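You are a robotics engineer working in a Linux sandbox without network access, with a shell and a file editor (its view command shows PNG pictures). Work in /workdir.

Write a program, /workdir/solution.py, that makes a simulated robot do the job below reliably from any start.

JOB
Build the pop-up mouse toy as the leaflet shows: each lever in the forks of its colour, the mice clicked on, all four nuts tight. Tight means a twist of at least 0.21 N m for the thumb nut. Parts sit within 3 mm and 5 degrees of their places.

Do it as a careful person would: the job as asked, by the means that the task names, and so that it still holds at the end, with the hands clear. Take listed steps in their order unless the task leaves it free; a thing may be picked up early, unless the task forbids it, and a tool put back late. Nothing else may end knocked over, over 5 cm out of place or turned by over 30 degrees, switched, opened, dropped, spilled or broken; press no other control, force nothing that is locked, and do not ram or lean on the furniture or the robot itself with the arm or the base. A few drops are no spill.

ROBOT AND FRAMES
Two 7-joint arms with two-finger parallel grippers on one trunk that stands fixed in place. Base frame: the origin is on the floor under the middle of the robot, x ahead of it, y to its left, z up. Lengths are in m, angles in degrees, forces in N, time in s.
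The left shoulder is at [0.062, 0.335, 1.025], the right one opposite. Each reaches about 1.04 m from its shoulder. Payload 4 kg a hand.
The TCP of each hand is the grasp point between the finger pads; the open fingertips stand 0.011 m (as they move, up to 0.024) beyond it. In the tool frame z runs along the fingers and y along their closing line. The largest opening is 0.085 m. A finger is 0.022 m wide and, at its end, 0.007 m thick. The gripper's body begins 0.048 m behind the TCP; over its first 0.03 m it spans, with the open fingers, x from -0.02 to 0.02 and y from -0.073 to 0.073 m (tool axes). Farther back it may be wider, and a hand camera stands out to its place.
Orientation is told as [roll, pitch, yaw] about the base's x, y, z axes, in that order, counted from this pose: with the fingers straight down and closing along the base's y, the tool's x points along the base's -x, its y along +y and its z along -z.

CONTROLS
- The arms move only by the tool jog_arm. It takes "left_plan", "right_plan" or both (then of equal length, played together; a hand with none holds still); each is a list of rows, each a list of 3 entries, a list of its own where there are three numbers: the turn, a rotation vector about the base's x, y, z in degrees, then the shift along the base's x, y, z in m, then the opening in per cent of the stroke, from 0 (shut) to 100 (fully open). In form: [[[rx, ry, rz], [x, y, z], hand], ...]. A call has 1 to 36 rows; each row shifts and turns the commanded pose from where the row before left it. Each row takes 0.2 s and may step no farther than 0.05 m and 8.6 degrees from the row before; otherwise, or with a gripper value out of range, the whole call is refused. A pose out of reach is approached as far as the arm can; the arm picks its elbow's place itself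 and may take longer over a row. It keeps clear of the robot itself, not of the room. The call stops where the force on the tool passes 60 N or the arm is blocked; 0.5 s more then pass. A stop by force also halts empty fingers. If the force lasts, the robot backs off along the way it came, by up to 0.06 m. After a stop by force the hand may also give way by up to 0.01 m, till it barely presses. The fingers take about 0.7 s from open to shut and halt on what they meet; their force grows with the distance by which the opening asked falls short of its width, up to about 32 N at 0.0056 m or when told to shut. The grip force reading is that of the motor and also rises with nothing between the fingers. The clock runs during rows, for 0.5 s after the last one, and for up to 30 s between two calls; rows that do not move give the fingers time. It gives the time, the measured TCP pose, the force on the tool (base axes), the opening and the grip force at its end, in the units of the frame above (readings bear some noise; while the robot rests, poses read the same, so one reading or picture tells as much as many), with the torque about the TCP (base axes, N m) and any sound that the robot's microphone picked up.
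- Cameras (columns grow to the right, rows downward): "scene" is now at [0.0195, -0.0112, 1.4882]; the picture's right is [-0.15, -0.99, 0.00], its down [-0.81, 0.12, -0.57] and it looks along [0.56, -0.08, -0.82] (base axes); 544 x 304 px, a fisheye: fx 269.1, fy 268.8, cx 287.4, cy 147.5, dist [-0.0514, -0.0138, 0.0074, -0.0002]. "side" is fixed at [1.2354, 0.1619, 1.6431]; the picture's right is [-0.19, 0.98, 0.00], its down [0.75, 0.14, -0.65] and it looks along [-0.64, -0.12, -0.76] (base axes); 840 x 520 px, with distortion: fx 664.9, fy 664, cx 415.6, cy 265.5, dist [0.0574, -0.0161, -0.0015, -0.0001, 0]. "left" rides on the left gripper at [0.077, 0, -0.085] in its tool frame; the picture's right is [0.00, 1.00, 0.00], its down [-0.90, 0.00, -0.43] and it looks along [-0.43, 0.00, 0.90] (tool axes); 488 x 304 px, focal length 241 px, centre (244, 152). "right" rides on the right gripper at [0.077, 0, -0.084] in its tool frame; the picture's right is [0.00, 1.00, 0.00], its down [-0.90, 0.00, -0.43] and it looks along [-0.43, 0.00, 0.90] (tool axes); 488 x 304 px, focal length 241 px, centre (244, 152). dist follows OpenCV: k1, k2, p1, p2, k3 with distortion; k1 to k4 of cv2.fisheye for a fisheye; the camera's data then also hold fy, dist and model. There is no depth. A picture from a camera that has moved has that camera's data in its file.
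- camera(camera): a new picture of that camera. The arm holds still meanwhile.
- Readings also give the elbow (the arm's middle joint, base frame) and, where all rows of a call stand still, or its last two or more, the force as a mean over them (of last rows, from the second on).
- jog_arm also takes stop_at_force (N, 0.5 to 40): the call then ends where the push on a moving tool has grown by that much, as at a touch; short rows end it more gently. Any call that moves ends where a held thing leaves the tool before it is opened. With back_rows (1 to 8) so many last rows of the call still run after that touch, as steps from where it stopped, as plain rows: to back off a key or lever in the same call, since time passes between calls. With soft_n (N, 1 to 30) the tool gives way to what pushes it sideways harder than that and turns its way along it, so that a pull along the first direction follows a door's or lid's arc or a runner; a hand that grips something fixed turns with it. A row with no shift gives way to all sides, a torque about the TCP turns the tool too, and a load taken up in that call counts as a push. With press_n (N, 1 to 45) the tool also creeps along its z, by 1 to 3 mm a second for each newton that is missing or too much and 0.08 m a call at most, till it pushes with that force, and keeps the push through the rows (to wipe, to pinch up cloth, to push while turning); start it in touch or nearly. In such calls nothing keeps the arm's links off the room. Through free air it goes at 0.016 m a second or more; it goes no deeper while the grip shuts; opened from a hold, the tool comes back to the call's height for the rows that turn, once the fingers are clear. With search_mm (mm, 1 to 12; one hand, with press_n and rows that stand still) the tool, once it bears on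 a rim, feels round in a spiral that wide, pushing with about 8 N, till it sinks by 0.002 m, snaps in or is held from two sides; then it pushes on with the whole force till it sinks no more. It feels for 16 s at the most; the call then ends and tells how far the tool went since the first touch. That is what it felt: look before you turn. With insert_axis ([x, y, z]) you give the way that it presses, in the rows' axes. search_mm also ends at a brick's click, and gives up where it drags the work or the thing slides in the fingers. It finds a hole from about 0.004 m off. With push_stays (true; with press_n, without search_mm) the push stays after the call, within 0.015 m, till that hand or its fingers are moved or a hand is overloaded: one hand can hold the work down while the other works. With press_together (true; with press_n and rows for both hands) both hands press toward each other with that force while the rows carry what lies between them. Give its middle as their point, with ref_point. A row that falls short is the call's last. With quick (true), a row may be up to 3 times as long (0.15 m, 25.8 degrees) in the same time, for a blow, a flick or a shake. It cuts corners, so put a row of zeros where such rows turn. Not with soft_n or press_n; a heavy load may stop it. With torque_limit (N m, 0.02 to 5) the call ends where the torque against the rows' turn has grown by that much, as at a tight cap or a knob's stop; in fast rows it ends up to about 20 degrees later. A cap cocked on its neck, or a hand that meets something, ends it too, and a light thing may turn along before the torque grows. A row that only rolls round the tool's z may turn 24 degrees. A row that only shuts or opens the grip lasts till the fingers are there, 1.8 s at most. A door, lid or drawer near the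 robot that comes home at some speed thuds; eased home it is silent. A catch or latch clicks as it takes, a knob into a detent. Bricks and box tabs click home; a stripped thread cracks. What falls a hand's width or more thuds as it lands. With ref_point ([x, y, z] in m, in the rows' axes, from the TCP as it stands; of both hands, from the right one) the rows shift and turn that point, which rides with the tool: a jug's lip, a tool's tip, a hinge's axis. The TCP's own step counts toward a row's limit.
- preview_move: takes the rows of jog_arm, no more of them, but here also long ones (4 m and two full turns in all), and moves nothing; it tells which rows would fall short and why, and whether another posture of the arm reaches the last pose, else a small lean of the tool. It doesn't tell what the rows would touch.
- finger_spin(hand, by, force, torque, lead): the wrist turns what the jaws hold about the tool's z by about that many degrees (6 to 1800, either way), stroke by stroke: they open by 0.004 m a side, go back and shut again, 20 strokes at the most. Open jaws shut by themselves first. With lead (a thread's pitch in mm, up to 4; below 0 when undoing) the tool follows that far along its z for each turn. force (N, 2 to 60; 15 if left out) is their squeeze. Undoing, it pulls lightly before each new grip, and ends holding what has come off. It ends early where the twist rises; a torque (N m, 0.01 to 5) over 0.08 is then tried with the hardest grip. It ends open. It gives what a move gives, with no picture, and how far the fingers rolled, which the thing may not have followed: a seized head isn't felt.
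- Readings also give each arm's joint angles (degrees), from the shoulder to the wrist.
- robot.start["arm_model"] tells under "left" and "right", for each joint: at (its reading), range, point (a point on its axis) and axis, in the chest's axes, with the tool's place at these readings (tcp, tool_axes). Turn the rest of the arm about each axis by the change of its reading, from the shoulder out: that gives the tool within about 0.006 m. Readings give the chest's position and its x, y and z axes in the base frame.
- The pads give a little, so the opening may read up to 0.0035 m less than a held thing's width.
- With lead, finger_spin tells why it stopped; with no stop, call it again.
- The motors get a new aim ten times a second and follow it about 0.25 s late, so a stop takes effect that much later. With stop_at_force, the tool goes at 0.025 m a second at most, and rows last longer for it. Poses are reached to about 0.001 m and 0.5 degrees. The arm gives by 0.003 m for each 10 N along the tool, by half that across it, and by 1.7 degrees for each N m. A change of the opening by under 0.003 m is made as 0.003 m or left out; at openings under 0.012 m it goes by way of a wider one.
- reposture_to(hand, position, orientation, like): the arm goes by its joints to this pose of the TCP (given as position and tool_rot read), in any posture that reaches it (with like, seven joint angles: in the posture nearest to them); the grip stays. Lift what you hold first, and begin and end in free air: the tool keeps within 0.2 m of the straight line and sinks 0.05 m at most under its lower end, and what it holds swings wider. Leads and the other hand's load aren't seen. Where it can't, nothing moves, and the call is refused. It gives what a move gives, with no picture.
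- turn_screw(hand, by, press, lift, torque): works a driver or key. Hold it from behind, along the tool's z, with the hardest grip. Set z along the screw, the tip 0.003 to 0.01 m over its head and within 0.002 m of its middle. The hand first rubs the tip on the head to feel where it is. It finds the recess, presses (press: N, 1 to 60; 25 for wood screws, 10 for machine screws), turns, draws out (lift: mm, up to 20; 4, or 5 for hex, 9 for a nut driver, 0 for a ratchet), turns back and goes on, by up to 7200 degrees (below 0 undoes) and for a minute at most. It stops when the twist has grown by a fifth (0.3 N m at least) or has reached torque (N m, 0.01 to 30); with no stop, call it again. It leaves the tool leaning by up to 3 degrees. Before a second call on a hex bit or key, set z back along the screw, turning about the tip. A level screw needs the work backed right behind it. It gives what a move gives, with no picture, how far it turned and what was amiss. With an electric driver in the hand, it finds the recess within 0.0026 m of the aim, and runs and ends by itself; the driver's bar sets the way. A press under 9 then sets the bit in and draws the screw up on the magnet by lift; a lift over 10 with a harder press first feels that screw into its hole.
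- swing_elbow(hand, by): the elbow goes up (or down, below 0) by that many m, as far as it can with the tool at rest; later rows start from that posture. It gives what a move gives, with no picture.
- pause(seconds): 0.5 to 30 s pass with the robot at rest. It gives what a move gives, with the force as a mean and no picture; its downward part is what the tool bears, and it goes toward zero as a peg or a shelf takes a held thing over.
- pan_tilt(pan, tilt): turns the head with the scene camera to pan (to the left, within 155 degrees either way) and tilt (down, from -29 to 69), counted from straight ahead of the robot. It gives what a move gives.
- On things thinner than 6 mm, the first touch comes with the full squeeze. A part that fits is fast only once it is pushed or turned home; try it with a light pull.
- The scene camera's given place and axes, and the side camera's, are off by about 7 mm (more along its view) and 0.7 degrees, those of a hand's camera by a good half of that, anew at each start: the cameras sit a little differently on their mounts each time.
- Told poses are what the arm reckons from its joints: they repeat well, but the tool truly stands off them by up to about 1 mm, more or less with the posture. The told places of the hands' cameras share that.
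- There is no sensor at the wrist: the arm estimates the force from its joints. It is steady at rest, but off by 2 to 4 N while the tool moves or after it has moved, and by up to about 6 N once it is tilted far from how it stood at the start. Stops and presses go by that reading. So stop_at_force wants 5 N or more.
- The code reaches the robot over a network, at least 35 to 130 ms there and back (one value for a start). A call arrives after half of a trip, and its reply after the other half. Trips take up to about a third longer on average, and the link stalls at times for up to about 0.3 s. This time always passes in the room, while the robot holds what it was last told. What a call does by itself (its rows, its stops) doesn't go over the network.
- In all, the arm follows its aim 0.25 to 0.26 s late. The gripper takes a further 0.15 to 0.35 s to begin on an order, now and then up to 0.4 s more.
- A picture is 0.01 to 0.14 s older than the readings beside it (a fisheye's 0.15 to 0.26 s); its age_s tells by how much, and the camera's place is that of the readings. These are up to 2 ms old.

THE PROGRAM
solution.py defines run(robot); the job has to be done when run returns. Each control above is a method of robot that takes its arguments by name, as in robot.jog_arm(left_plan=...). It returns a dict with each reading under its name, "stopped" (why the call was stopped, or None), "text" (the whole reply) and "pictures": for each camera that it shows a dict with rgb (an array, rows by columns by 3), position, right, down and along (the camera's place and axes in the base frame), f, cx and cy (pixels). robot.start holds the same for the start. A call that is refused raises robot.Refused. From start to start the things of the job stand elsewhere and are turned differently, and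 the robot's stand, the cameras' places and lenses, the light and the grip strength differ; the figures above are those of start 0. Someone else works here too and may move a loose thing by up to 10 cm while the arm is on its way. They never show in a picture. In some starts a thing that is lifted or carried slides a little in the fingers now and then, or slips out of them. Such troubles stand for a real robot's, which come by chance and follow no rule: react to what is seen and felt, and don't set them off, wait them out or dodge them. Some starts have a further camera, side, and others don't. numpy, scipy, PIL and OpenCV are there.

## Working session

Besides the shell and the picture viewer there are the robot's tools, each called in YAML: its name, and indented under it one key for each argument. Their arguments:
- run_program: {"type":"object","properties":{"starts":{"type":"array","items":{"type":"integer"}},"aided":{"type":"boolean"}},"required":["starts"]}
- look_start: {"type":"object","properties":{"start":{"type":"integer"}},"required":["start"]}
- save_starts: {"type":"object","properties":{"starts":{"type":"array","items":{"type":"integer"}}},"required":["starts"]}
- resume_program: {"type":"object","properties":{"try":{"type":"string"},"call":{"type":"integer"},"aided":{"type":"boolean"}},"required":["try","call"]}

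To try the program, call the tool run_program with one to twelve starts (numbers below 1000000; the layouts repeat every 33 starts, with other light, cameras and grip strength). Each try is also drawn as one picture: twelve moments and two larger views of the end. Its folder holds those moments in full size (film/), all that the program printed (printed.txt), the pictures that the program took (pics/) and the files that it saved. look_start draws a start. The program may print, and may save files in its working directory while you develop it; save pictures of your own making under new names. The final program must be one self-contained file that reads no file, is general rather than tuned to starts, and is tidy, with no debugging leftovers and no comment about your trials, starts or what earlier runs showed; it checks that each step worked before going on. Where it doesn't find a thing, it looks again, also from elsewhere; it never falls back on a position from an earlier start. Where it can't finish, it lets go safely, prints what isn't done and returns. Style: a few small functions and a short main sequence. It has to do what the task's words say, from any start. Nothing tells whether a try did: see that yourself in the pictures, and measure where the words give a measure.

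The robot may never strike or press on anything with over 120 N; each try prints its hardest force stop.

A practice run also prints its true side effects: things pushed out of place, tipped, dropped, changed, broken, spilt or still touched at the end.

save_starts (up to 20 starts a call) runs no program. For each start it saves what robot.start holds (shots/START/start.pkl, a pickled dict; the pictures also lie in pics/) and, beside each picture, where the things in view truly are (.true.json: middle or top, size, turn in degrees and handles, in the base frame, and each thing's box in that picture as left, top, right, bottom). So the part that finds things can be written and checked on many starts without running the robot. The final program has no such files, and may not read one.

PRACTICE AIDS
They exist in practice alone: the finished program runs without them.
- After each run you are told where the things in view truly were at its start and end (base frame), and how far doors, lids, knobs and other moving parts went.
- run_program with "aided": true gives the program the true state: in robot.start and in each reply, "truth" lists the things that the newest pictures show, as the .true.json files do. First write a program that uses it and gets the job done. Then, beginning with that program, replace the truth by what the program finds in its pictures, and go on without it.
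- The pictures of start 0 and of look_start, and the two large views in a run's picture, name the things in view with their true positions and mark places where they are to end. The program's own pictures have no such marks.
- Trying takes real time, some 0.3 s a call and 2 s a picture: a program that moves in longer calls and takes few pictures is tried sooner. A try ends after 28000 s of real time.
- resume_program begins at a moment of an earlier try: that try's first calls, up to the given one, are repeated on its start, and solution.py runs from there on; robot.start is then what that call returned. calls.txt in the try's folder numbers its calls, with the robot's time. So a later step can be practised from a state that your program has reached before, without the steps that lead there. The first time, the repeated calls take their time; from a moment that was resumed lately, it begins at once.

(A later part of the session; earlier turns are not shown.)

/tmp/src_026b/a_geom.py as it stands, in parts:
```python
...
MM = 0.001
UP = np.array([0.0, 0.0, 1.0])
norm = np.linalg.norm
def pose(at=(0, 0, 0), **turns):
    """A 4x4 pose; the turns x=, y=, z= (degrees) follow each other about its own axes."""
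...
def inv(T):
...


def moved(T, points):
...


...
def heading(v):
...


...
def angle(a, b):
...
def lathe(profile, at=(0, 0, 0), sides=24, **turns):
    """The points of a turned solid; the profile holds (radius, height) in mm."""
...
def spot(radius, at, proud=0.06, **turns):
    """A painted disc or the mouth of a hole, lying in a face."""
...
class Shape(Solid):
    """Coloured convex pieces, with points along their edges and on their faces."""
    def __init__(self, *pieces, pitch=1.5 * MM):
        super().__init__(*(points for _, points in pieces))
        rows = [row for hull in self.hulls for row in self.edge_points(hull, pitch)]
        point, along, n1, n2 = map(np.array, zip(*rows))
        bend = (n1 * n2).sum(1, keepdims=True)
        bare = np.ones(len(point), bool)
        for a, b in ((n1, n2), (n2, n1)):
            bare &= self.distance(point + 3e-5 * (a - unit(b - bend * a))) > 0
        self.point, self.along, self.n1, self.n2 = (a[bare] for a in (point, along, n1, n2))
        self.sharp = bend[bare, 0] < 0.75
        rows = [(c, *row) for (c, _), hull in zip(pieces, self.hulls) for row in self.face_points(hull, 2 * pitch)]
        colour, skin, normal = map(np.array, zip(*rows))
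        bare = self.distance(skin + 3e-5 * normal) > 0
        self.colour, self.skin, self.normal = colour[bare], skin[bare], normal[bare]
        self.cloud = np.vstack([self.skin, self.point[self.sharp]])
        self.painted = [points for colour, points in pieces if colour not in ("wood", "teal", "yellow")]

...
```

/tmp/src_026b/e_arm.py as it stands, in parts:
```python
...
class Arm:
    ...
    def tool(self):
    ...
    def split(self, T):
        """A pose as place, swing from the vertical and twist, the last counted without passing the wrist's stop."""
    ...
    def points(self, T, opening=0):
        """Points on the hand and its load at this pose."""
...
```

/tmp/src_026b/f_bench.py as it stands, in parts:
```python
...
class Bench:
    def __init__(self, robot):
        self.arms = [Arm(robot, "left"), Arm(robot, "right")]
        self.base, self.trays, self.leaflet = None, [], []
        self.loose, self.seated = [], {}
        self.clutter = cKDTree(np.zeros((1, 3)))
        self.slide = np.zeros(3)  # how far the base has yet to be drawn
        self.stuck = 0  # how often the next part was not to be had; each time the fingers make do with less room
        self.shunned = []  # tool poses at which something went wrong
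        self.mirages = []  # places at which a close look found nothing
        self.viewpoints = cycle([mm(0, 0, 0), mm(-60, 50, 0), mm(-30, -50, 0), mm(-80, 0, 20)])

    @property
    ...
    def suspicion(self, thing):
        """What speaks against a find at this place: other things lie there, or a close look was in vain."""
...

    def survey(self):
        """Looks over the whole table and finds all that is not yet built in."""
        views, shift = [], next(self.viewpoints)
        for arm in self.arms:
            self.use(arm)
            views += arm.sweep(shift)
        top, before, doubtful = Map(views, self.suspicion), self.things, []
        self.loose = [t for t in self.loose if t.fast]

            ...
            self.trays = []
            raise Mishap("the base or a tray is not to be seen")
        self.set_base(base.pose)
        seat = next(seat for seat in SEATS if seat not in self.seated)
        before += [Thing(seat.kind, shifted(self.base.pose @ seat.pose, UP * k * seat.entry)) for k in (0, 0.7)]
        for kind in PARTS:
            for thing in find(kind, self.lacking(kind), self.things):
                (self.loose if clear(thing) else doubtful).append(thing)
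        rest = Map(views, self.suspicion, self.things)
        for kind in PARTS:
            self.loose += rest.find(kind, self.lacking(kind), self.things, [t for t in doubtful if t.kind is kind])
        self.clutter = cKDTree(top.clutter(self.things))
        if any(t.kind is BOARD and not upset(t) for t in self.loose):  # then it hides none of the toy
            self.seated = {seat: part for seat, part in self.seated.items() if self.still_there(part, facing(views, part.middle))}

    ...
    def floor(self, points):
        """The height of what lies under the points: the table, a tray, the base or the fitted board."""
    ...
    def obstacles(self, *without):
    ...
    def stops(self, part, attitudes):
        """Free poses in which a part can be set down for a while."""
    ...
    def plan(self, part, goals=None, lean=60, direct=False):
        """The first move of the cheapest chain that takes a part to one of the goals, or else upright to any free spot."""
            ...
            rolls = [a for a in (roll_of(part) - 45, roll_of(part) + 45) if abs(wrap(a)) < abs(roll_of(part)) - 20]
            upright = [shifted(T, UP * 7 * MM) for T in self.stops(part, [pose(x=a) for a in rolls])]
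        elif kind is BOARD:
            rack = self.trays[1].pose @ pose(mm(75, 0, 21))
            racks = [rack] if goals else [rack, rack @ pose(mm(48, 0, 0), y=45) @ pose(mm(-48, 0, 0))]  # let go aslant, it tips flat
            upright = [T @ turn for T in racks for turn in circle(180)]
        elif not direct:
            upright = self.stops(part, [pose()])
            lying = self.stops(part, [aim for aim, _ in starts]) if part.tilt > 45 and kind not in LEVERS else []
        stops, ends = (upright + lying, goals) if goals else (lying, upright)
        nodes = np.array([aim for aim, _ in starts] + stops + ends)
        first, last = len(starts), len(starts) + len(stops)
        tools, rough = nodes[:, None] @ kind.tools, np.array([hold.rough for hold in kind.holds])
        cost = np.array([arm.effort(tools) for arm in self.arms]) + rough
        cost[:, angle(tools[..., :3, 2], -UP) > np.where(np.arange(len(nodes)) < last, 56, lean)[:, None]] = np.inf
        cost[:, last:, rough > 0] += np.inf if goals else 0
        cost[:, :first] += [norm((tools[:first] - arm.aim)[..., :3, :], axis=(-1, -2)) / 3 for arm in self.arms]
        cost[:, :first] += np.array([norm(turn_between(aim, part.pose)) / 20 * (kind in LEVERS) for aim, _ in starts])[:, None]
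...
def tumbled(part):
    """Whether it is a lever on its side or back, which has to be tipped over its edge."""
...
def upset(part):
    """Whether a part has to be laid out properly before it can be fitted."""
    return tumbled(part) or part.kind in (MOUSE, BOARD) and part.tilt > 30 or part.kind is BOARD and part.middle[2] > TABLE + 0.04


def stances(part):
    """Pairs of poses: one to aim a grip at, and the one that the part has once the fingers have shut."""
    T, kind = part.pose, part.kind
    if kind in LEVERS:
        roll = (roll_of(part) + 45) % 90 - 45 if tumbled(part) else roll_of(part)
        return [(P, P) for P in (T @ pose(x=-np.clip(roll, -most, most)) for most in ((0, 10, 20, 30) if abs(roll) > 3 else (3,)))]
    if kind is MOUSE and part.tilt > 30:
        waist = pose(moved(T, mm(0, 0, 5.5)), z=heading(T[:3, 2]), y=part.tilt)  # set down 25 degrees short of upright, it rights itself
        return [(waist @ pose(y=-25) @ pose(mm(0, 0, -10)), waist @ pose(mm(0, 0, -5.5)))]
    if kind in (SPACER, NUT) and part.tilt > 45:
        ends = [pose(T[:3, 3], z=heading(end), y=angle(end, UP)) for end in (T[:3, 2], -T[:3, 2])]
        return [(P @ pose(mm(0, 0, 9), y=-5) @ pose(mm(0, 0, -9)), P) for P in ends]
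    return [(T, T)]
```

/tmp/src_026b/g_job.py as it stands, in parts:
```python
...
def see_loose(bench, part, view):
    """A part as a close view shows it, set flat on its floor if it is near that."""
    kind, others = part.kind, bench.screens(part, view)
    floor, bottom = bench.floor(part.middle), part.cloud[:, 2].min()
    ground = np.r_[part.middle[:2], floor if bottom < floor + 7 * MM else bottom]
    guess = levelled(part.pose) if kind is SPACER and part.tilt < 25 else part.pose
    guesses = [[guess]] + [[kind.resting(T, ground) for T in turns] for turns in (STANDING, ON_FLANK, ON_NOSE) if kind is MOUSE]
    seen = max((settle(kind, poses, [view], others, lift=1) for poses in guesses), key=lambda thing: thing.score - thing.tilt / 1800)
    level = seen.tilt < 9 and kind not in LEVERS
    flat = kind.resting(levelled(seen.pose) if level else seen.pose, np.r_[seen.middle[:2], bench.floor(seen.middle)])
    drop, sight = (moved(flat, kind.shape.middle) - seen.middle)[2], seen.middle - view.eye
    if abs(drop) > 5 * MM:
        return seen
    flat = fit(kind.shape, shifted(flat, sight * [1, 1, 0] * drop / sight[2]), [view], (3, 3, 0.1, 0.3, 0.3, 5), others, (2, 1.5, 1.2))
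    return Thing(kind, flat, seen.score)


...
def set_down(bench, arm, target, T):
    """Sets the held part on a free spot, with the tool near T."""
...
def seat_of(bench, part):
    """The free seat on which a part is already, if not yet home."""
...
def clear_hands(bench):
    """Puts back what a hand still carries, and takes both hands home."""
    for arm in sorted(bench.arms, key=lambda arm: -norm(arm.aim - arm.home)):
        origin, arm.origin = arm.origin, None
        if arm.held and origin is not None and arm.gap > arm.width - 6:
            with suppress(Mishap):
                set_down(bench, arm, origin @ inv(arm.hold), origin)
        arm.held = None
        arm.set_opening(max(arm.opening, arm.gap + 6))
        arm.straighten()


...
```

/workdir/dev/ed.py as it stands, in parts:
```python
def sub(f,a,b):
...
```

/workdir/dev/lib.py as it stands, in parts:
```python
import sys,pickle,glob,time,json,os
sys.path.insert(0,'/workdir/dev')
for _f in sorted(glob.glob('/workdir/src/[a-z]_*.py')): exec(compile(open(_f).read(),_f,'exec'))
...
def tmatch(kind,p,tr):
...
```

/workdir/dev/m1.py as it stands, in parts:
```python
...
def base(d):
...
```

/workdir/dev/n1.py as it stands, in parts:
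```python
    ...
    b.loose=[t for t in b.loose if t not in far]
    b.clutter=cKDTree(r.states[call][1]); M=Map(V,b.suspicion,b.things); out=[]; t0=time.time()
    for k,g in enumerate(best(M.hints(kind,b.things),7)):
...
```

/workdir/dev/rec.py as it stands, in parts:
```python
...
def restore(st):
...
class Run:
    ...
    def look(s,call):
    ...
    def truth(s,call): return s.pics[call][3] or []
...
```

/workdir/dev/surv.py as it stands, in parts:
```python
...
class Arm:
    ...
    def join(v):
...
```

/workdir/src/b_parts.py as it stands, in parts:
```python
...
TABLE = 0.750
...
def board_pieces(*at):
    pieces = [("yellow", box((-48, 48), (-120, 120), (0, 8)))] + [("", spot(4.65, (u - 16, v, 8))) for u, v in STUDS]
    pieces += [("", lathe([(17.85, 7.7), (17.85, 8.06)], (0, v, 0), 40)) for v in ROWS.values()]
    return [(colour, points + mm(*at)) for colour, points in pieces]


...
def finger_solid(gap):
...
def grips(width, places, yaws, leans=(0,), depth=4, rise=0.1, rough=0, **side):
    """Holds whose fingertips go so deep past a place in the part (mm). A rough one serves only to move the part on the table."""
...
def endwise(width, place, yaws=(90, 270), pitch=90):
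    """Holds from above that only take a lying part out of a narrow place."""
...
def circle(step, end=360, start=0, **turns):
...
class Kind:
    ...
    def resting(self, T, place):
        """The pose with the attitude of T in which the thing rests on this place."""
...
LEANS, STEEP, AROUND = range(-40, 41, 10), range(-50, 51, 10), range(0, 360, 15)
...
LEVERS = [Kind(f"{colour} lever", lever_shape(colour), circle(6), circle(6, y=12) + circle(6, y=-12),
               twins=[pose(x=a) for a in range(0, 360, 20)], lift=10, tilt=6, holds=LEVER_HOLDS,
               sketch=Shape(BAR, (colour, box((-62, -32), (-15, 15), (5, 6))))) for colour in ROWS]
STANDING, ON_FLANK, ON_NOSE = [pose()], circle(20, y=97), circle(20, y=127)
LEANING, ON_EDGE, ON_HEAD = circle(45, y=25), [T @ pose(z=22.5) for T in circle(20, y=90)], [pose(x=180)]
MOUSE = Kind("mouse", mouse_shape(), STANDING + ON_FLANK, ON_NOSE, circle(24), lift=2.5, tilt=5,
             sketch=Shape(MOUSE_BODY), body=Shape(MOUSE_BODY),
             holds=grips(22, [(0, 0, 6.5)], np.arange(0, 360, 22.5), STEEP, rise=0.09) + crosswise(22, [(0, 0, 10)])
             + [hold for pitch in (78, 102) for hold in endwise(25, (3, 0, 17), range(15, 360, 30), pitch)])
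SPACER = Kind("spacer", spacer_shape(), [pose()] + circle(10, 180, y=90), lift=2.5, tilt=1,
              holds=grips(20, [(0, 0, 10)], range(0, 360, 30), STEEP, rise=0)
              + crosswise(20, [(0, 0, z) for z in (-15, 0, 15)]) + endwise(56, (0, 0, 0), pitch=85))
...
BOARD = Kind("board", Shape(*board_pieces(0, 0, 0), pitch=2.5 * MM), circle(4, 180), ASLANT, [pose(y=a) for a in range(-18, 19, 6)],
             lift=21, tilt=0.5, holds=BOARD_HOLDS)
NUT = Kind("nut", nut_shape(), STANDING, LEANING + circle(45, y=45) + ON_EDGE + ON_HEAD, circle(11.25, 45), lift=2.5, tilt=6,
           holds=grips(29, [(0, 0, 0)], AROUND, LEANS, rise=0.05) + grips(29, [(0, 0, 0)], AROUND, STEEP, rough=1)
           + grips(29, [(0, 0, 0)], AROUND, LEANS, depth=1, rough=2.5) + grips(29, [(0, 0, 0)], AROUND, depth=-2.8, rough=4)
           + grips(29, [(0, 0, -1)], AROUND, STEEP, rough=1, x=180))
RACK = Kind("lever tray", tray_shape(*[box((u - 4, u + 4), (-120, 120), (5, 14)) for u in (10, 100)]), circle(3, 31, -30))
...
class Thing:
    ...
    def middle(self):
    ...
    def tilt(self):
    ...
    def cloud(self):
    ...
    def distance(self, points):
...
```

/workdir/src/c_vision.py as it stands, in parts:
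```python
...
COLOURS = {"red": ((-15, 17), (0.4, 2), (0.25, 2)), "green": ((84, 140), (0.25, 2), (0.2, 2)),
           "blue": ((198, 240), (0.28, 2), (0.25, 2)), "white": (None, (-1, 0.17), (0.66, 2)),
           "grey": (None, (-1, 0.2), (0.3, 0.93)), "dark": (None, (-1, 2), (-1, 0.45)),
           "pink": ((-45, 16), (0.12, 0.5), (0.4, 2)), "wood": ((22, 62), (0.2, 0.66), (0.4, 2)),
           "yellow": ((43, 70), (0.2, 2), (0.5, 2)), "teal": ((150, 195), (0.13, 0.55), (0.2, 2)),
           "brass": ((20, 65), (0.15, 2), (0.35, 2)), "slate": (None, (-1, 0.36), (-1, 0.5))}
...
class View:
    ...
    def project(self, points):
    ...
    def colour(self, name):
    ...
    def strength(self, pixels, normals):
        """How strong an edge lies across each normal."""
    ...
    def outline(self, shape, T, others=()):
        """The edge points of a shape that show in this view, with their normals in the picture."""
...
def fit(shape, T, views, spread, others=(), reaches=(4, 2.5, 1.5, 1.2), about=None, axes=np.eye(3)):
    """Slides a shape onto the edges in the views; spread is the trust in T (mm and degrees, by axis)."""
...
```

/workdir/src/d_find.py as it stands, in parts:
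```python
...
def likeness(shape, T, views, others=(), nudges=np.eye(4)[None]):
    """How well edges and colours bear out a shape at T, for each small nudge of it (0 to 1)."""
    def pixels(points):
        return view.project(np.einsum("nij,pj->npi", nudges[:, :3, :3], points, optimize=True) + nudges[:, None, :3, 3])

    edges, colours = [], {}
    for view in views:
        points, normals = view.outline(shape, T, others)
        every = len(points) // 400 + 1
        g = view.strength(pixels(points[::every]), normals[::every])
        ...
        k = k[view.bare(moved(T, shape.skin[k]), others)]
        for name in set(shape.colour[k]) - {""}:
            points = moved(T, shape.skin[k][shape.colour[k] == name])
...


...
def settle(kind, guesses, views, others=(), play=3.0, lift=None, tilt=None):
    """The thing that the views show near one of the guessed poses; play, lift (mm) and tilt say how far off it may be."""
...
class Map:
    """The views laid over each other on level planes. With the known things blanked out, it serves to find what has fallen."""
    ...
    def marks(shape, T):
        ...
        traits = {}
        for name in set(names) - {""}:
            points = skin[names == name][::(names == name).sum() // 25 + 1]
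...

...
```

```bash
cd /workdir; python - <<'E'
import sys; sys.path.insert(0,'/workdir/dev')
from ed import sub
sub('src/b_parts.py','''           + grips(29, [(0, 0, -1)], AROUND, STEEP, rough=1, x=180))''',
'''           + grips(29, [(0, 0, 1.5)], (0, 180), STEEP, rough=1, x=180) + endwise(15, (0, 0, 0), pitch=85) + endwise(29, (0, 0, 0), (0, 180)))
POSTURES = {MOUSE: (STANDING, ON_FLANK, ON_NOSE), NUT: (STANDING, LEANING, ON_HEAD)}  # only a close look tells them apart''')
sub('src/f_bench.py','''            lying = self.stops(part, [aim for aim, _ in starts]) if part.tilt > 45 and kind not in LEVERS else []
''','''            attitudes = [pose(y=180), pose(y=85)] if part.tilt > 145 else [aim for aim, _ in starts]
            lying = self.stops(part, attitudes) if part.tilt > 45 and kind not in LEVERS else []
''')
sub('src/f_bench.py','''    if kind in (SPACER, NUT) and part.tilt > 45:
        ends = [pose(T[:3, 3], z=heading(end), y=angle(end, UP)) for end in (T[:3, 2], -T[:3, 2])]
''','''    if kind is NUT and part.tilt > 145:
        return [(T @ turn, T @ turn) for turn in circle(45, start=22.5)]  # gripped so, it comes to stand on two lobes
    if kind in (SPACER, NUT) and part.tilt > 45:
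        ends = [pose(T[:3, 3], z=heading(end), y=angle(end, UP)) for end in (T[:3, 2], -T[:3, 2])[:1 + (kind is SPACER)]]
''')
sub('src/f_bench.py','''    return tumbled(part) or part.kind in (MOUSE, BOARD) and part.tilt > 30 or part.kind is BOARD and part.middle[2] > TABLE + 0.04
''','''    steep = part.tilt > {MOUSE: 30, BOARD: 30, NUT: 60}.get(part.kind, 180)
    return steep or tumbled(part) or part.kind is BOARD and part.middle[2] > TABLE + 0.04
''')
sub('src/g_job.py','''    guesses = [[guess]] + [[kind.resting(T, ground) for T in turns] for turns in (STANDING, ON_FLANK, ON_NOSE) if kind is MOUSE]
    seen = max((settle(kind, poses, [view], others, lift=1) for poses in guesses), key=lambda thing: thing.score - thing.tilt / 1800)
''','''    guesses = [[guess]] + [[kind.resting(T, ground) for T in turns] for turns in POSTURES.get(kind, ())]
    seen = max((settle(kind, poses, [view], others, lift=1) for poses in guesses), key=lambda thing: thing.score - min(thing.tilt, 100) / 1800)
''')
E
cd dev; export OMP_NUM_THREADS=1 OPENBLAS_NUM_THREADS=1; cat > nl.py <<'E'
# close looks at loose nuts, all runs
from rec import *
import re
cv2.setNumThreads(1)
_s=settle
import lib
for run in sys.argv[1:]:
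    r=Run(run); call=0
    for line in open(r.dir+'/log.txt'):
        m=re.match(r'  #(\d+) ',line)
        if m: call=int(m[1])
        if line.startswith('see_part nut') and call+1 in r.looks:
            old=np.array(line.split('[')[1].split(']')[0].split(),float)
            b,arm,v=r.look(call+1); p=min((t for t in b.things if t.kind is NUT),key=lambda t:norm(t.middle-old[:3]*MM))
            if seat_of(b,p): continue
            sc=[]
            def s2(*a,**k): t=_s(*a,**k); sc.append(f'{t.score:.2f}/{t.tilt:.0f}'); return t
            lib.settle=s2; t0=time.time(); seen=lib.see_loose(b,p,v); t,d=tmatch(NUT,seen.middle,r.truth(call+1))
            print(run,call+1,f'{time.time()-t0:.1f}s',*sc,'->',(seen.middle*1000).round(1),f'{seen.tilt:.0f}','old',old[:3]-seen.middle*1000,round(norm(old[3:5])),*(('TRUE',((seen.middle-t['centre'])*1000).round(1),t['tilt']) if d<.01 else ()),flush=True)
E
python nl.py 021_start154 021_start141 021_start144 021_start155 023_start146 023_start147 025_start150 026_start178
```

```text
021_start154 415 0.7s 0.84/2 0.85/3 0.85/3 0.69/175 -> [812.1   5.  757.6] 0 old [-0.07 -0.03 -0.02] 0
021_start154 425 0.7s 0.78/3 0.78/4 0.78/4 0.59/154 -> [ 562.6 -122.4  762.6] 0 old [-0.19  0.   -0.02] 0
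021_start154 449 0.7s 0.80/3 0.80/3 0.80/4 0.65/178 -> [482.5 -15.  757.6] 0 old [ 0.08  0.06 -0.02] 0 TRUE [0.5 0.  0.6] 0
021_start154 468 0.6s 0.84/4 0.85/4 0.84/4 0.65/176 -> [ 608.3 -275.1  762.6] 0 old [-0.28  0.06 -0.03] 0
021_start154 479 0.7s 0.77/3 0.77/3 0.77/4 0.63/178 -> [ 567.8 -121.1  762.6] 0 old [-0.11 -0.01 -0.01] 0
021_start154 497 0.6s 0.79/24 0.80/15 0.79/25 0.68/169 -> [ 816.5 -239.2  759.5] 15 old [ 0.47 -0.04  1.53] 15 TRUE [ 1.5  0.8 -0.5] 25
021_start154 550 0.6s 0.63/23 0.64/2 0.65/1 0.77/179 -> [717.2 -87.8 762.9] 179 old [ 0.22 -2.71 -5.77] 18 TRUE [ 0.2 -0.8  0.9] 180
021_start154 560 0.6s 0.67/1 0.68/1 0.70/1 0.80/179 -> [ 569.7 -117.6  762.8] 179 old [ 2.09  1.29 -0.2 ] 0 TRUE [ 0.7 -0.6  0.8] 180
021_start141 70 0.7s 0.82/3 0.84/4 0.83/4 0.65/177 -> [567.3 -61.9 757.6] 0 old [-0.16  0.05 -0.02] 0 TRUE [0.3 0.1 0.6] 0
021_start141 80 0.7s 0.83/4 0.83/4 0.83/4 0.66/176 -> [643.2 -41.7 757.6] 0 old [-0.19  0.09 -0.02] 0
021_start141 576 0.7s 0.80/2 0.80/2 0.80/3 0.63/178 -> [660.5 464.2 762.6] 0 old [-0.13 -0.02 -0.01] 0
021_start141 640 0.8s 0.85/37 0.86/37 0.85/38 0.51/164 -> [ 664.9 -109.3  761.1] 37 old [-0.15  2.18  2.06] 28 TRUE [ 0.9 -1.3  1.1] 24
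021_start141 651 0.7s 0.78/3 0.77/2 0.78/3 0.61/178 -> [ 621.4 -188.8  762.6] 0 old [-0.23 -0.13 -0.03] 0 TRUE [ 0.4 -0.8  0.6] 0
021_start141 680 0.7s 0.80/3 0.80/3 0.80/3 0.64/176 -> [568.3 -95.7 757.6] 0 old [-0.17  0.08 -0.02] 0 TRUE [0.3 1.3 0.6] 0
021_start141 698 0.7s 0.83/5 0.83/5 0.83/5 0.64/177 -> [ 648.6 -274.3  762.6] 0 old [-0.34  0.06 -0.03] 0
021_start144 59 0.7s 0.80/2 0.80/2 0.80/2 0.63/178 -> [580.8 -96.9 757.6] 0 old [-0.06  0.04 -0.01] 0
021_start144 461 0.7s 0.82/2 0.82/2 0.81/2 0.67/178 -> [ 567.7 -311.1  762.6] 0 old [-0.09  0.07 -0.02] 0
021_start144 463 0.7s 0.76/2 0.76/2 0.76/2 0.60/176 -> [ 567.1 -312.1  762.6] 0 old [-0.06 -0.07 -0.02] 0
021_start144 474 0.7s 0.76/3 0.76/3 0.76/3 0.62/179 -> [569.5 184.4 762.6] 0 old [-0.03  0.06 -0.01] 0
021_start144 493 0.7s 0.80/3 0.80/2 0.80/3 0.57/155 -> [ 550.2 -373.4  762.6] 0 old [-0.15  0.03 -0.01] 0 TRUE [-0.8  0.6  0.6] 0
021_start144 510 0.7s 0.80/3 0.79/3 0.80/3 0.66/171 -> [ 480.8 -366.4  757.6] 0 old [-0.03 -0.02 -0.02] 0
021_start144 521 0.7s 0.77/3 0.78/3 0.78/3 0.63/179 -> [569.7 184.3 762.6] 0 old [-0.01 -0.01 -0.  ] 0
021_start144 540 0.7s 0.79/6 0.79/6 0.78/6 0.64/175 -> [ 631.1 -473.2  762.6] 0 old [-0.01  0.06 -0.02] 0 TRUE [-1.9 -0.2 -0.4] 7
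021_start144 542 0.7s 0.60/5 0.58/5 0.60/5 0.46/166 -> [ 632.3 -474.5  762.6] 0 old [-0.15 -0.78 -0.04] 0 TRUE [-0.7 -1.5 -0.4] 7
021_start144 544 0.7s 0.77/7 0.75/6 0.77/7 0.61/175 -> [ 631.3 -473.4  762.6] 0 old [-2.17 -1.49 -2.92] 10 TRUE [-1.7 -0.4 -0.4] 7
021_start144 554 0.7s 0.79/2 0.78/2 0.78/2 0.61/178 -> [ 678.5 -352.2  762.6] 0 old [-0.08 -0.03 -0.01] 0 TRUE [-1.5  0.8  0.6] 0
021_start155 58 0.7s 0.81/4 0.81/4 0.82/4 0.60/176 -> [ 590.2 -145.8  757.6] 0 old [-0.12 -0.11 -0.02] 0 TRUE [0.2 0.2 0.6] 0
021_start155 422 0.7s 0.77/4 0.77/4 0.77/4 0.63/177 -> [ 494.4 -216.2  757.6] 0 old [ 0.02 -0.03 -0.01] 0
021_start155 449 0.6s 0.80/4 0.80/4 0.80/4 0.64/176 -> [ 578.  -314.3  762.6] 0 old [-0.18 -0.02 -0.02] 0
021_start155 467 0.6s 0.77/4 0.77/4 0.75/2 0.64/177 -> [ 928.7 -268.3  757.6] 0 old [-0.03  0.   -0.02] 0 TRUE [0.7 0.7 0.6] 0
021_start155 478 0.7s 0.75/3 0.75/3 0.75/4 0.62/179 -> [566.8 340.2 762.6] 0 old [-0.09  0.01 -0.01] 0 TRUE [ 0.8 -0.8  0.6] 0
021_start155 497 0.7s 0.81/4 0.81/4 0.81/4 0.63/177 -> [ 571.9 -424.   762.6] 0 old [-0.2   0.05 -0.02] 0 TRUE [-0.1 -0.   0.6] 0
023_start147 46 0.6s 0.73/3 0.71/3 0.73/3 0.58/178 -> [571.   91.2 757.6] 0 old [ 0.13  0.06 -0.  ] 0 TRUE [-0.   0.2  0.6] 0
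023_start147 1009 0.6s 0.74/3 0.74/2 0.75/3 0.61/163 -> [712.5 331.9 762.6] 0 old [-0.04  0.05 -0.01] 0 TRUE [ 0.5 -0.1  0.6] 0
023_start147 1025 0.6s 0.77/4 0.77/4 0.77/4 0.60/178 -> [619.8 -97.1 762.6] 0 old [-0.2   0.02 -0.01] 0 TRUE [-0.2 -0.1  0.6] 0
023_start147 1040 0.6s 0.75/3 0.76/3 0.76/3 0.61/171 -> [ 557.2 -251.8  762.6] 0 old [-0.08 -0.05 -0.01] 0
023_start147 1092 0.6s 0.75/3 0.75/3 0.75/3 0.60/178 -> [ 572.7 -128.2  762.6] 0 old [-0.   -0.03 -0.01] 0
023_start147 1107 0.6s 0.76/24 0.76/26 0.76/31 0.63/154 -> [ 503.7 -276.   760.3] 24 old [-0.86  0.03  2.39] 24
023_start147 1109 0.6s 0.78/25 0.78/25 0.77/25 0.64/159 -> [ 503.6 -276.   760.4] 25 old [ 0.2  -0.72  2.32] 24
023_start147 1111 0.6s 0.77/28 0.77/27 0.77/28 0.50/165 -> [ 504.1 -276.3  760.6] 28 old [-1.56 -0.26  2.88] 29
023_start147 1165 0.6s 0.78/29 0.77/29 0.77/29 0.62/156 -> [ 504.8 -286.3  760.7] 29 old [0.6  0.26 2.3 ] 28
023_start147 1170 0.6s 0.71/29 0.71/28 0.71/29 0.58/157 -> [ 503.9 -285.6  760.6] 28 old [0.12 0.3  2.06] 26
025_start150 58 0.9s 0.84/3 0.84/3 0.84/3 0.63/177 -> [ 549.5 -111.2  757.6] 0 old [-0.14  0.04 -0.02] 0
026_start178 48 0.7s 0.84/3 0.82/3 0.84/3 0.63/177 -> [ 476.9 -109.4  757.6] 0 old [-0.14  0.01 -0.03] 0
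026_start178 455 0.6s 0.62/3 0.62/3 0.62/4 0.52/177 -> [ 709.5 -245.6  757.6] 0 old [-0.01 -0.17 -0.02] 0
026_start178 466 0.6s 0.81/3 0.82/3 0.82/3 0.64/178 -> [521.6 137.4 762.6] 0 old [-0.11 -0.02 -0.01] 0
026_start178 489 0.6s 0.83/4 0.82/4 0.83/4 0.65/177 -> [ 471.4 -226.9  757.6] 0 old [-0.15  0.   -0.03] 0
026_start178 560 0.7s 0.64/2 0.65/2 0.64/2 0.79/179 -> [ 704.8 -314.4  762.8] 179 old [ 1.58 -1.66 -0.24] 0
026_start178 631 0.6s 0.82/32 0.81/21 0.82/32 0.65/159 -> [ 765.6 -354.8  760.1] 21 old [0.11 0.86 3.79] 31
026_start178 642 0.7s 0.78/3 0.79/3 0.79/3 0.61/178 -> [520.3 184.  762.6] 0 old [-0.15 -0.16 -0.03] 0
026_start178 667 0.7s 0.79/3 0.80/3 0.81/3 0.62/178 -> [ 440.7 -305.7  757.6] 0 old [-0.14  0.04 -0.03] 0
026_start178 1012 1.2s 0.75/39 0.73/39 0.76/40 0.62/144 -> [ 619.9 -157.5  839.2] 40 old [-1.33  3.93 -6.01] 40
026_start178 1014 1.0s 0.87/39 0.86/34 0.86/39 0.66/161 -> [ 617.8 -154.8  833.6] 39 old [1.26 0.86 2.16] 39
026_start178 1026 0.7s 0.82/3 0.82/3 0.82/4 0.63/177 -> [520.2 237.6 762.6] 0 old [-0.16 -0.09 -0.02] 0
026_start178 1037 0.6s 0.80/3 0.80/3 0.80/3 0.64/178 -> [519.9 183.  762.6] 0 old [-0.25 -0.04 -0.02] 0
```

```bash
cd /workdir; sed -i 's|thing.score - min(thing.tilt, 100) / 1800|thing.score - thing.tilt % 160 / 1800|' src/g_job.py; cd dev; export OMP_NUM_THREADS=1 OPENBLAS_NUM_THREADS=1; cat > nf.py <<'E'
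from rec import *
import re
cv2.setNumThreads(1)
D=dict(zl=-2.3,c=.5,rh=8.6,top=7.5,R=11.2,rl=3.5,rb=13,ring=6.3,hole=4.2,rt=7.5)
def shape(**k):
    globals().update({**D,**k})
    lobes=[("slate",lathe([(rl,zl),(rl,5),(rl-c,top)],moved(pose(z=a),[R,0,0]),12)) for a in range(0,360,45)]
    return Shape(("slate",lathe([(9.5,-4.5),(rb,zl),(rb,5),(rb-c,top)],sides=16)),*lobes,("brass",lathe([(rh,-7.5),(rh,-4)])),("brass",lathe([(ring,5),(ring,max(rt,top)+.06)],sides=16)),
      ("dark",spot(hole,(0,0,max(rt,top)),.12)),("dark",spot(hole,(0,0,-7.5),.12,x=180)),pitch=1.2*MM)
cases=[]
for run,calls in (('021_start154',(415,425,449,468,479,497,550,560)),('021_start141',(70,576,640,680)),('021_start155',(58,422,467)),('023_start147',(46,1025,1109,1165)),('026_start178',(48,560,631))):
  r=Run(run)
  for call in calls:
    b,arm,v=r.look(call); p=min((t for t in b.loose if t.kind is NUT),key=lambda t:norm(t.middle-v.tool[:3,3])); t=see_loose(b,p,v); cases.append((call,v,t.pose,t.tilt%170>10))
def total(S):
    o=[]
    for call,v,T,free in cases:
        T=fit(S,T,[v],(1,1,1,5,5,3) if free else (1,1,.05,.2,.2,3),reaches=(1.5,1.2)); P,n=v.outline(S,T); g=v.strength(v.project(P),n); o.append((g/(g+20)).mean())
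    return np.array(o)
def tilts(S):
    F=[fit(S,T,[v],(2,2,2,12,12,3),reaches=(2.5,1.5,1.5,1.2)) for call,v,T,free in cases]; print(np.array([tilt(T) for T in F]).round(),'\n',np.array([(A-c[2])[2,3]*1000 for A,c in zip(F,cases)]).round(1))
tilts(NUT.shape); print(total(NUT.shape).mean())
for it in range(3):
  for k in 'c top R rb rl zl ring hole'.split():
    xs=D[k]+np.array([-2,-1,0,1,2])*(.3 if k in('zl','top') else .12); ts=[total(shape(**{k:x})).mean() for x in xs]; D[k]=round(float(xs[np.argmax(ts)]),2)
  print(D,max(ts),flush=True); tilts(shape())
E
time python nf.py
```

```text
[  1.   4.   3.   4.   3.  24. 179. 179.   4.   2.  37.   3.   4.   4.   4.   3.   4.  25.  29.   3. 179.  21.] 
 [ 0.   0.3 -0.1  0.5 -0.6  1.   0.9  0.9  0.2 -0.5 -2.4  0.2  0.2 -1.2  0.7 -1.6 -0.8 -1.  -0.1  1.   2.   2.2]
0.5062679267859553
{'zl': -2.3, 'c': 0.26, 'rh': 8.6, 'top': 8.1, 'R': 11.32, 'rl': 3.5, 'rb': 12.88, 'ring': 6.18, 'hole': 4.2, 'rt': 7.5} 0.5024452211500912
[  0.   1.   2.   2.   1.  24. 179. 179.   2.   0.  36.   1.   1.   1.   1.   1.   2.  23.  28.   1. 179.  23.] 
 [ 0.4 -0.6 -0.9 -0.5 -1.3  0.4  0.7  0.5 -0.8 -1.  -1.5 -0.7 -0.5 -1.6  1.8 -2.1 -1.6 -1.7 -1.5  0.1  1.6  3.1]
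{'zl': -2.6, 'c': 0.02, 'rh': 8.6, 'top': 7.5, 'R': 11.32, 'rl': 3.5, 'rb': 13.0, 'ring': 6.18, 'hole': 4.2, 'rt': 7.5} 0.508061047116897
[  0.   3.   3.   3.   3.  23. 179. 179.   3.   1.  37.   2.   3.   3.   2.   2.   3.  24.  29.   3. 179.  22.] 
 [-0.3 -0.4 -0.9 -0.4 -1.4  1.   0.4  0.1 -0.7 -1.3 -2.6 -0.6 -0.6 -1.9  0.9 -2.4 -1.5 -1.8 -1.   0.1  1.4  1.9]
{'zl': -2.6, 'c': 0.02, 'rh': 8.6, 'top': 6.9, 'R': 11.32, 'rl': 3.5, 'rb': 13.0, 'ring': 6.18, 'hole': 4.08, 'rt': 7.5} 0.5092581296019231
[  1.   2.   2.   3.   2.  23. 179. 179.   3.   0.  37.   1.   2.   3.   7.   1.   2.  23.  26.   2. 179.  22.] 
 [ 0.4  0.2 -0.   0.4 -0.8  1.6  0.6  0.4  0.1 -0.5 -2.4  0.1  0.1 -1.3  1.3 -1.7 -0.7 -1.2 -1.   0.9  1.7  2.3]
real	0m29.717s
user	0m29.423s
sys	0m0.219s
```

```bash
cd /workdir/dev; export OMP_NUM_THREADS=1 OPENBLAS_NUM_THREADS=1; cat > pf.py <<'E'
from rec import *
rng=np.random.default_rng(0)
for run,call in (('021_start154',494),('026_start178',627)):
  r=Run(run)
  for k in range(9):
    b=restore(r.states[call][0]); p=[t for t in b.loose if t.kind is NUT][0]
    while True:
        at=np.r_[rng.uniform([.46,-.45],[.85,.4]),0]; at[2]=b.floor(at); p.pose=NUT.resting(pose(z=rng.uniform(0,360),x=179.5),at)
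        if b.obstacles(p).query(p.cloud[p.cloud[:,2]>at[2]+.003])[0].min()>.003 and b.base.distance(p.cloud).min()>.01: break
    out=[]; t0=time.time()
    for j in range(6):
        try: m=b.plan(p)
        except Mishap as e: out.append(str(e)); break
        out.append(f"{m.arm.side[0]} w{m.width} {angle(m.pick[:3,2],-UP):.0f}/{angle(m.put[:3,2],-UP):.0f} low{(moved(m.pick,finger_solid(29).corners)[:,2].min()-b.floor(p.middle))*1000:.1f} ->{(m.target[:2,3]*1000).round()} t{tilt(m.target):.0f}")
        p.pose=m.put@inv(m.pick)@m.held if m.width else m.target
        if m.final: break
    print((at*1000).round(),f'{time.time()-t0:.1f}s',' | '.join(out),flush=True)
E
python pf.py; python n1.py 026_start178 627,728,776,824,868,916,964,1008 nut 617 -154 833
```

```text
[466. 241. 750.] 3.6s l w29 40/55 low2.2 ->[616. 404.] t85 | l w29 40/40 low6.5 ->[612. 472.] t0
[825. 243. 750.] 2.2s l w29 50/45 low2.6 ->[616. 456.] t85 | l w29 40/40 low6.5 ->[612. 472.] t0
[ 794. -421.  750.] 2.1s r w29 50/45 low2.6 ->[ 680. -196.] t85 | l w29 40/40 low6.5 ->[ 568. -164.] t0
[577. -91. 755.] 2.2s r w29 50/45 low2.7 ->[ 568. -120.] t85 | r w29 40/40 low6.5 ->[ 568. -120.] t0
[508. 120. 750.] 2.5s r w29 50/45 low2.7 ->[ 568. -120.] t85 | r w29 40/40 low6.5 ->[ 568. -120.] t0
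[ 700. -124.  755.] 2.2s r w29 40/55 low2.2 ->[ 572. -124.] t85 | r w29 40/40 low6.5 ->[ 568. -120.] t0
[843. 133. 750.] 2.4s l w29 50/45 low2.7 ->[616. 456.] t85 | l w29 40/40 low6.5 ->[612. 472.] t0
[ 728. -119.  755.] 4.6s r w29 1/0 low2.0 ->[ 572. -276.] t180 | r w29 40/55 low2.2 ->[ 572. -280.] t85 | r w29 50/30 low5.9 ->[ 572. -276.] t0
[741.  -3. 750.] 2.2s r w29 50/45 low2.5 ->[ 680. -196.] t85 | l w29 40/40 low6.5 ->[ 568. -164.] t0
[649. 306. 755.] 2.0s l w29 50/45 low2.6 ->[564. 256.] t85 | r w29 40/40 low6.5 ->[564. 260.] t0
[ 807. -257.  750.] 2.1s r w29 50/45 low2.5 ->[ 632. -396.] t85 | r w29 40/40 low6.5 ->[ 624. -396.] t0
[493. 258. 755.] 2.2s l w29 40/55 low2.2 ->[564. 256.] t85 | l w29 40/40 low6.5 ->[564. 260.] t0
[553. 295. 755.] 2.1s l w29 40/55 low2.1 ->[564. 256.] t85 | l w29 40/40 low6.5 ->[564. 260.] t0
[ 591. -322.  755.] 2.3s r w29 50/45 low2.6 ->[ 632. -396.] t85 | r w29 40/40 low6.5 ->[ 624. -396.] t0
[ 771. -254.  750.] 2.5s r w29 40/55 low2.1 ->[ 628. -396.] t85 | r w29 40/40 low6.5 ->[ 624. -396.] t0
[ 824. -352.  750.] 2.2s r w29 50/45 low2.6 ->[ 632. -396.] t85 | r w29 40/40 low6.5 ->[ 624. -396.] t0
[822. 373. 750.] 2.1s l w29 50/45 low2.6 ->[564. 256.] t85 | r w29 40/40 low6.5 ->[564. 260.] t0
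[797. 384. 750.] 2.2s l w29 50/45 low2.7 ->[564. 256.] t85 | r w29 40/40 low6.5 ->[564. 260.] t0
627 16 [ 619 -154  833] 0.67*; [ 680 -641  758] 0.22; [ 396 -632  847] 0.56; [ 731 -626  789] 0.08; [ 406 -658  754] 0.38; [ 620 -173  808] -0.02; [574 481 763] 0.28
728 14 [ 863 -236  820] 0.37; [ 740 -649  761] 0.25; [ 844 -221  836] 0.20; [ 351 -413  800] 0.31; [355  22 776] 0.19; [628 478 755] 0.25; [759 483 760] 0.25
776 15 [596 494 777] 0.21; [ 855 -241  801] 0.36; [508 492 778] 0.16; [ 737 -637  761] 0.34; [612 504 779] 0.19; [588 491 759] 0.35; [647 493 773] 0.19
824 17 [ 871 -235  822] 0.45; [ 864 -232  833] 0.46; [ 627 -159  822] 0.35; [ 846 -232  828] 0.36; [ 560 -166  829] 0.33; [ 632 -200  757] 0.21; [ 618 -154  833] 0.61*
868 15 [ 553 -647  766] 0.36; [ 617 -155  832] 0.61*; [ 854 -239  803] 0.38; [ 400 -640  822] 0.60; [ 538 -645  770] 0.46; [573 476 758] 0.28; [ 503 -643  774] 0.25
916 14 [ 857 -241  804] 0.21; [ 530 -643  768] 0.43; [ 849 -227  827] 0.37; [ 884 -230  775] 0.26; [357  23 807] 0.21; [648 483 784] 0.12; [ 348 -400  777] 0.21
964 16 [598 494 780] 0.20; [509 494 785] 0.17; [649 493 773] 0.22; [590 490 760] 0.34; [591 507 759] 0.35; [492 491 758] 0.30; [ 731 -641  767] 0.31
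1008 19 [ 613 -155  832] 0.48*; [ 556 -165  836] 0.32; [ 618 -154  833] 0.62*; [ 476 -692  767] 0.24; [ 896 -582  760] 0.28; [623  76 753] 0.29; [ 632 -201  755] 0.20
```

```bash
cd /workdir; python - <<'E'
import sys; sys.path.insert(0,'/workdir/dev')
from ed import sub
sub('src/f_bench.py','''        self.mirages = []  # places at which a close look found nothing
''','''        self.mirages = []  # places at which a close look found nothing
        self.losses = {}  # where a part of each kind last left the fingers
''')
sub('src/f_bench.py','''    def survey(self):''','''    def far_fetched(self, thing):
        """The same for a fallen part, which seldom gets far from where it was lost."""
        strayed = norm(thing.middle - self.losses.get(thing.kind, thing.middle))
        return self.suspicion(thing) + np.clip(0.35 * (strayed - 0.15), 0, 0.1)

    def survey(self):''')
sub('src/f_bench.py','''rest = Map(views, self.suspicion, self.things)''','''rest = Map(views, self.far_fetched, self.things)''')
sub('src/g_job.py','''        if arm.held and origin is not None and arm.gap > arm.width - 6:
            with suppress(Mishap):
                set_down(bench, arm, origin @ inv(arm.hold), origin)
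        arm.held = None
''','''        if arm.held and origin is not None and arm.gap > arm.width - 6:
            with suppress(Mishap):
                set_down(bench, arm, origin @ inv(arm.hold), origin)
        if arm.held:
            bench.losses[arm.held.kind], arm.held = arm.held.middle, None
''')
E
cd dev; export OMP_NUM_THREADS=1 OPENBLAS_NUM_THREADS=1; python ev.py 026_start178 | cut -c1-200 | head -20; sed -i 's/M=Map(V,b.suspicion,b.things)/b.losses[kind]=p+mm(30,30,40); M=Map(V,b.far_fetched,b.things)/' n1.py; python n1.py 026_start178 728,776,916,964 nut 617 -154 833; sed -i 's/if colour not in ("wood", "teal", "yellow")\]/if colour not in ("wood", "teal", "yellow") and np.ptp(points[:, 0]) < 0.035]/' ../src/a_geom.py;  python n1.py 026_start178 728,776,916,964 nut 617 -154 833; python crop.py 026_start178 728 617 -154 833 40
```

```text
## 026_start178
  !! plan: Mishap no way to move the white lever #150
     @195 white lever [ 585 -143  806] base[-25 -70  55] t10 ?; nut [ 471 -228  759] base[-128 -167    7] t1 ?; mouse [601 276 768] base[-57 348  19] t82 ? 
  !! see_part: Mishap the nut is not where it was #511
  !! inspect: Mishap the nut is not where it was #511
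     @556 nut [ 704 -315  760] base[ 113 -228   10] t4 ? 
  !! see_part: Mishap the nut is not where it was #582
  !! inspect: Mishap the nut is not where it was #582
     @627 nut [ 696 -639  760] base[ 144 -550   12] t111 ? 
  !! see_part: Mishap the nut is not where it was #683
     @728 nut [ 729 -634  770] base[ 180 -539   21] t111 ? 
  !! see_part: Mishap the nut is not where it was #731
     @776 nut [ 728 -635  765] base[ 180 -540   15] t119 ? 
  !! see_part: Mishap the nut is not where it was #779
     @824  LACK ['nut']
     @868 nut [ 539 -639  767] base[  -7 -568   17] t109 ? 
  !! see_part: Mishap the nut is not where it was #871
     @916 nut [ 537 -631  780] base[ -11 -560   30] t113 ? 
  !! see_part: Mishap the nut is not where it was #919
     @964 nut [ 739 -652  750] base[ 193 -555    1] t56 ? 
728 16 [ 863 -236  820] 0.34; [ 844 -221  836] 0.18; [619  79 759] 0.33; [355  22 776] 0.12; [ 890 -280  760] 0.21; [ 740 -649  761] 0.15; [ 351 -413  800] 0.22
776 16 [ 855 -241  801] 0.33; [ 838 -214  840] 0.18; [ 652 -350  764] 0.31; [596 494 777] 0.11; [508 492 778] 0.06; [ 737 -637  761] 0.24; [612 504 779] 0.09
916 15 [ 857 -241  804] 0.18; [ 849 -227  827] 0.34; [ 884 -230  775] 0.22; [ 863 -232  817] 0.31; [357  23 807] 0.14; [ 658 -446  760] 0.36; [ 530 -643  768] 0.33
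964 15 [598 494 780] 0.10; [509 494 785] 0.07; [649 493 773] 0.12; [590 490 760] 0.24; [591 507 759] 0.25; [492 491 758] 0.20; [ 731 -641  767] 0.21
728 17 [ 617 -155  833] 0.63*; [ 623 -171  808] -0.02; [ 857 -166  803] 0.36; [ 849 -126  841] 0.22; [ 862 -235  808] 0.35; [ 628 -196  793] 0.30; [ 851 -178  825] 0.34
776 15 [ 849 -212  789] 0.37; [ 855 -101  805] 0.40; [ 853 -178  782] 0.35; [ 853 -234  798] 0.36; [ 652 -350  764] 0.31; [596 494 777] 0.11; [508 492 778] 0.06
916 17 [ 617 -155  833] 0.64*; [ 623 -171  808] -0.02; [ 863 -240  828] 0.23; [ 631 -189  780] 0.29; [ 841 -128  854] 0.24; [ 855 -223  839] 0.34; [ 859 -186  834] 0.32
964 16 [ 848 -107  814] 0.35; [ 854 -164  799] 0.37; [ 847 -206  792] 0.38; [ 847 -192  794] 0.36; [598 494 780] 0.10; [509 494 785] 0.07; [649 493 773] 0.12
```

View /tmp/o.png

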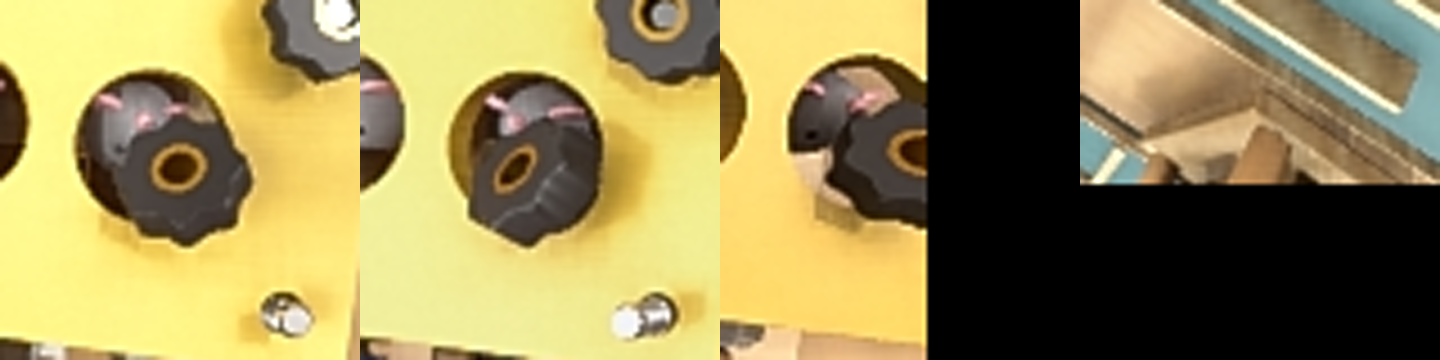

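```bash
cd /workdir; python - <<'E'
import sys; sys.path.insert(0,'/workdir/dev')
from ed import sub
sub('src/a_geom.py','''if colour not in ("wood", "teal", "yellow") and np.ptp(points[:, 0]) < 0.035]''','''if colour not in ("wood", "teal", "yellow", "hole")]''')
sub('src/b_parts.py','''pieces += [("", lathe([(17.85, 7.7)''','''pieces += [("hole", lathe([(17.85, 7.7)''')
sub('src/c_vision.py','''set(shape.colour[k]) - {""}''','''set(shape.colour[k]) & set(COLOURS)''')
sub('src/d_find.py','''set(names) - {""}''','''set(names) & set(COLOURS)''')
E
cd dev; export OMP_NUM_THREADS=1 OPENBLAS_NUM_THREADS=1; python n1.py 026_start178 728,776,964 nut 617 -154 833; timeout 520 python q7.py 021_start141 021_start142 021_start143 021_start144 021_start154 021_start155 023_start145 023_start146 023_start147 023_start148
```

```text
728 18 [ 617 -155  833] 0.63*; [ 623 -171  808] -0.02; [ 863 -236  820] 0.34; [ 628 -196  793] 0.30; [ 844 -221  836] 0.18; [355  22 776] 0.12; [ 890 -280  760] 0.21
776 16 [ 855 -241  801] 0.33; [ 838 -214  840] 0.18; [ 652 -350  764] 0.31; [596 494 777] 0.11; [508 492 778] 0.06; [ 737 -637  761] 0.24; [612 504 779] 0.09
964 17 [598 494 780] 0.10; [509 494 785] 0.07; [649 493 773] 0.12; [590 490 760] 0.24; [591 507 759] 0.25; [492 491 758] 0.20; [ 731 -641  767] 0.21Traceback (most recent call last):
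  File "<stdin>", line 5, in <module>
  File "/workdir/dev/ed.py", line 2, in sub
    f='/workdir/'+f; s=open(f).read(); assert s.count(a)==1,(f,a,s.count(a)); open(f,'w').write(s.replace(a,b))
                                              ^^^^^^^^^^^^^
AssertionError: ('/workdir/src/c_vision.py', 'set(shape.colour[k]) - {""}', 0)
Traceback (most recent call last):
  File "/workdir/dev/q7.py", line 7, in <module>
    b.arms[0].sweep=lambda s:V; b.arms[1].sweep=lambda s:[]; b.use=lambda a:0; b.survey()
                                                                               ~~~~~~~~^^
  File "/workdir/src/f_bench.py", line 79, in survey
    for thing in find(kind, self.lacking(kind), self.things):
                 ~~~~^^^^^^^^^^^^^^^^^^^^^^^^^^^^^^^^^^^^^^^
  File "/workdir/src/f_bench.py", line 65, in find
    return top.find(kind, count, known, [top.examine(kind, [T], known) for T in earlier])
           ~~~~~~~~^^^^^^^^^^^^^^^^^^^^^^^^^^^^^^^^^^^^^^^^^^^^^^^^^^^^^^^^^^^^^^^^^^^^^^
  File "/workdir/src/d_find.py", line 190, in find
    hints = best(self.hints(kind, known + sure), count - len(sure) + (6 if self.fallen else 3 if count > 1 else 1))
  File "/workdir/src/d_find.py", line 56, in best
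    return [T for _, T in sorted(scored, key=lambda pair: -pair[0])[:count]]
                          ~~~~~~^^^^^^^^^^^^^^^^^^^^^^^^^^^^^^^^^^^
  File "/workdir/src/d_find.py", line 164, in hints
    scores = np.array([np.mean([self.response(t, cell) for t in self.marks(kind.sketch, T)], 0).astype(np.float16) for T in rests])
                                ~~~~~~~~~~~~~^^^^^^^^^
  File "/workdir/src/d_find.py", line 149, in response
    layer = self.layer(name, round((p[2] - TABLE) / self.LEVEL), cell)
  File "/workdir/src/d_find.py", line 105, in layer
    fine = self.layer(name, level, 2)
  File "/workdir/src/d_find.py", line 114, in layer
    for a in (mask, view.colour(name) if name in COLOURS else view.lines()[name]))
                                                              ~~~~~~~~~~~~^^^^^^
TypeError: list indices must be integers or slices, not numpy.str_
```

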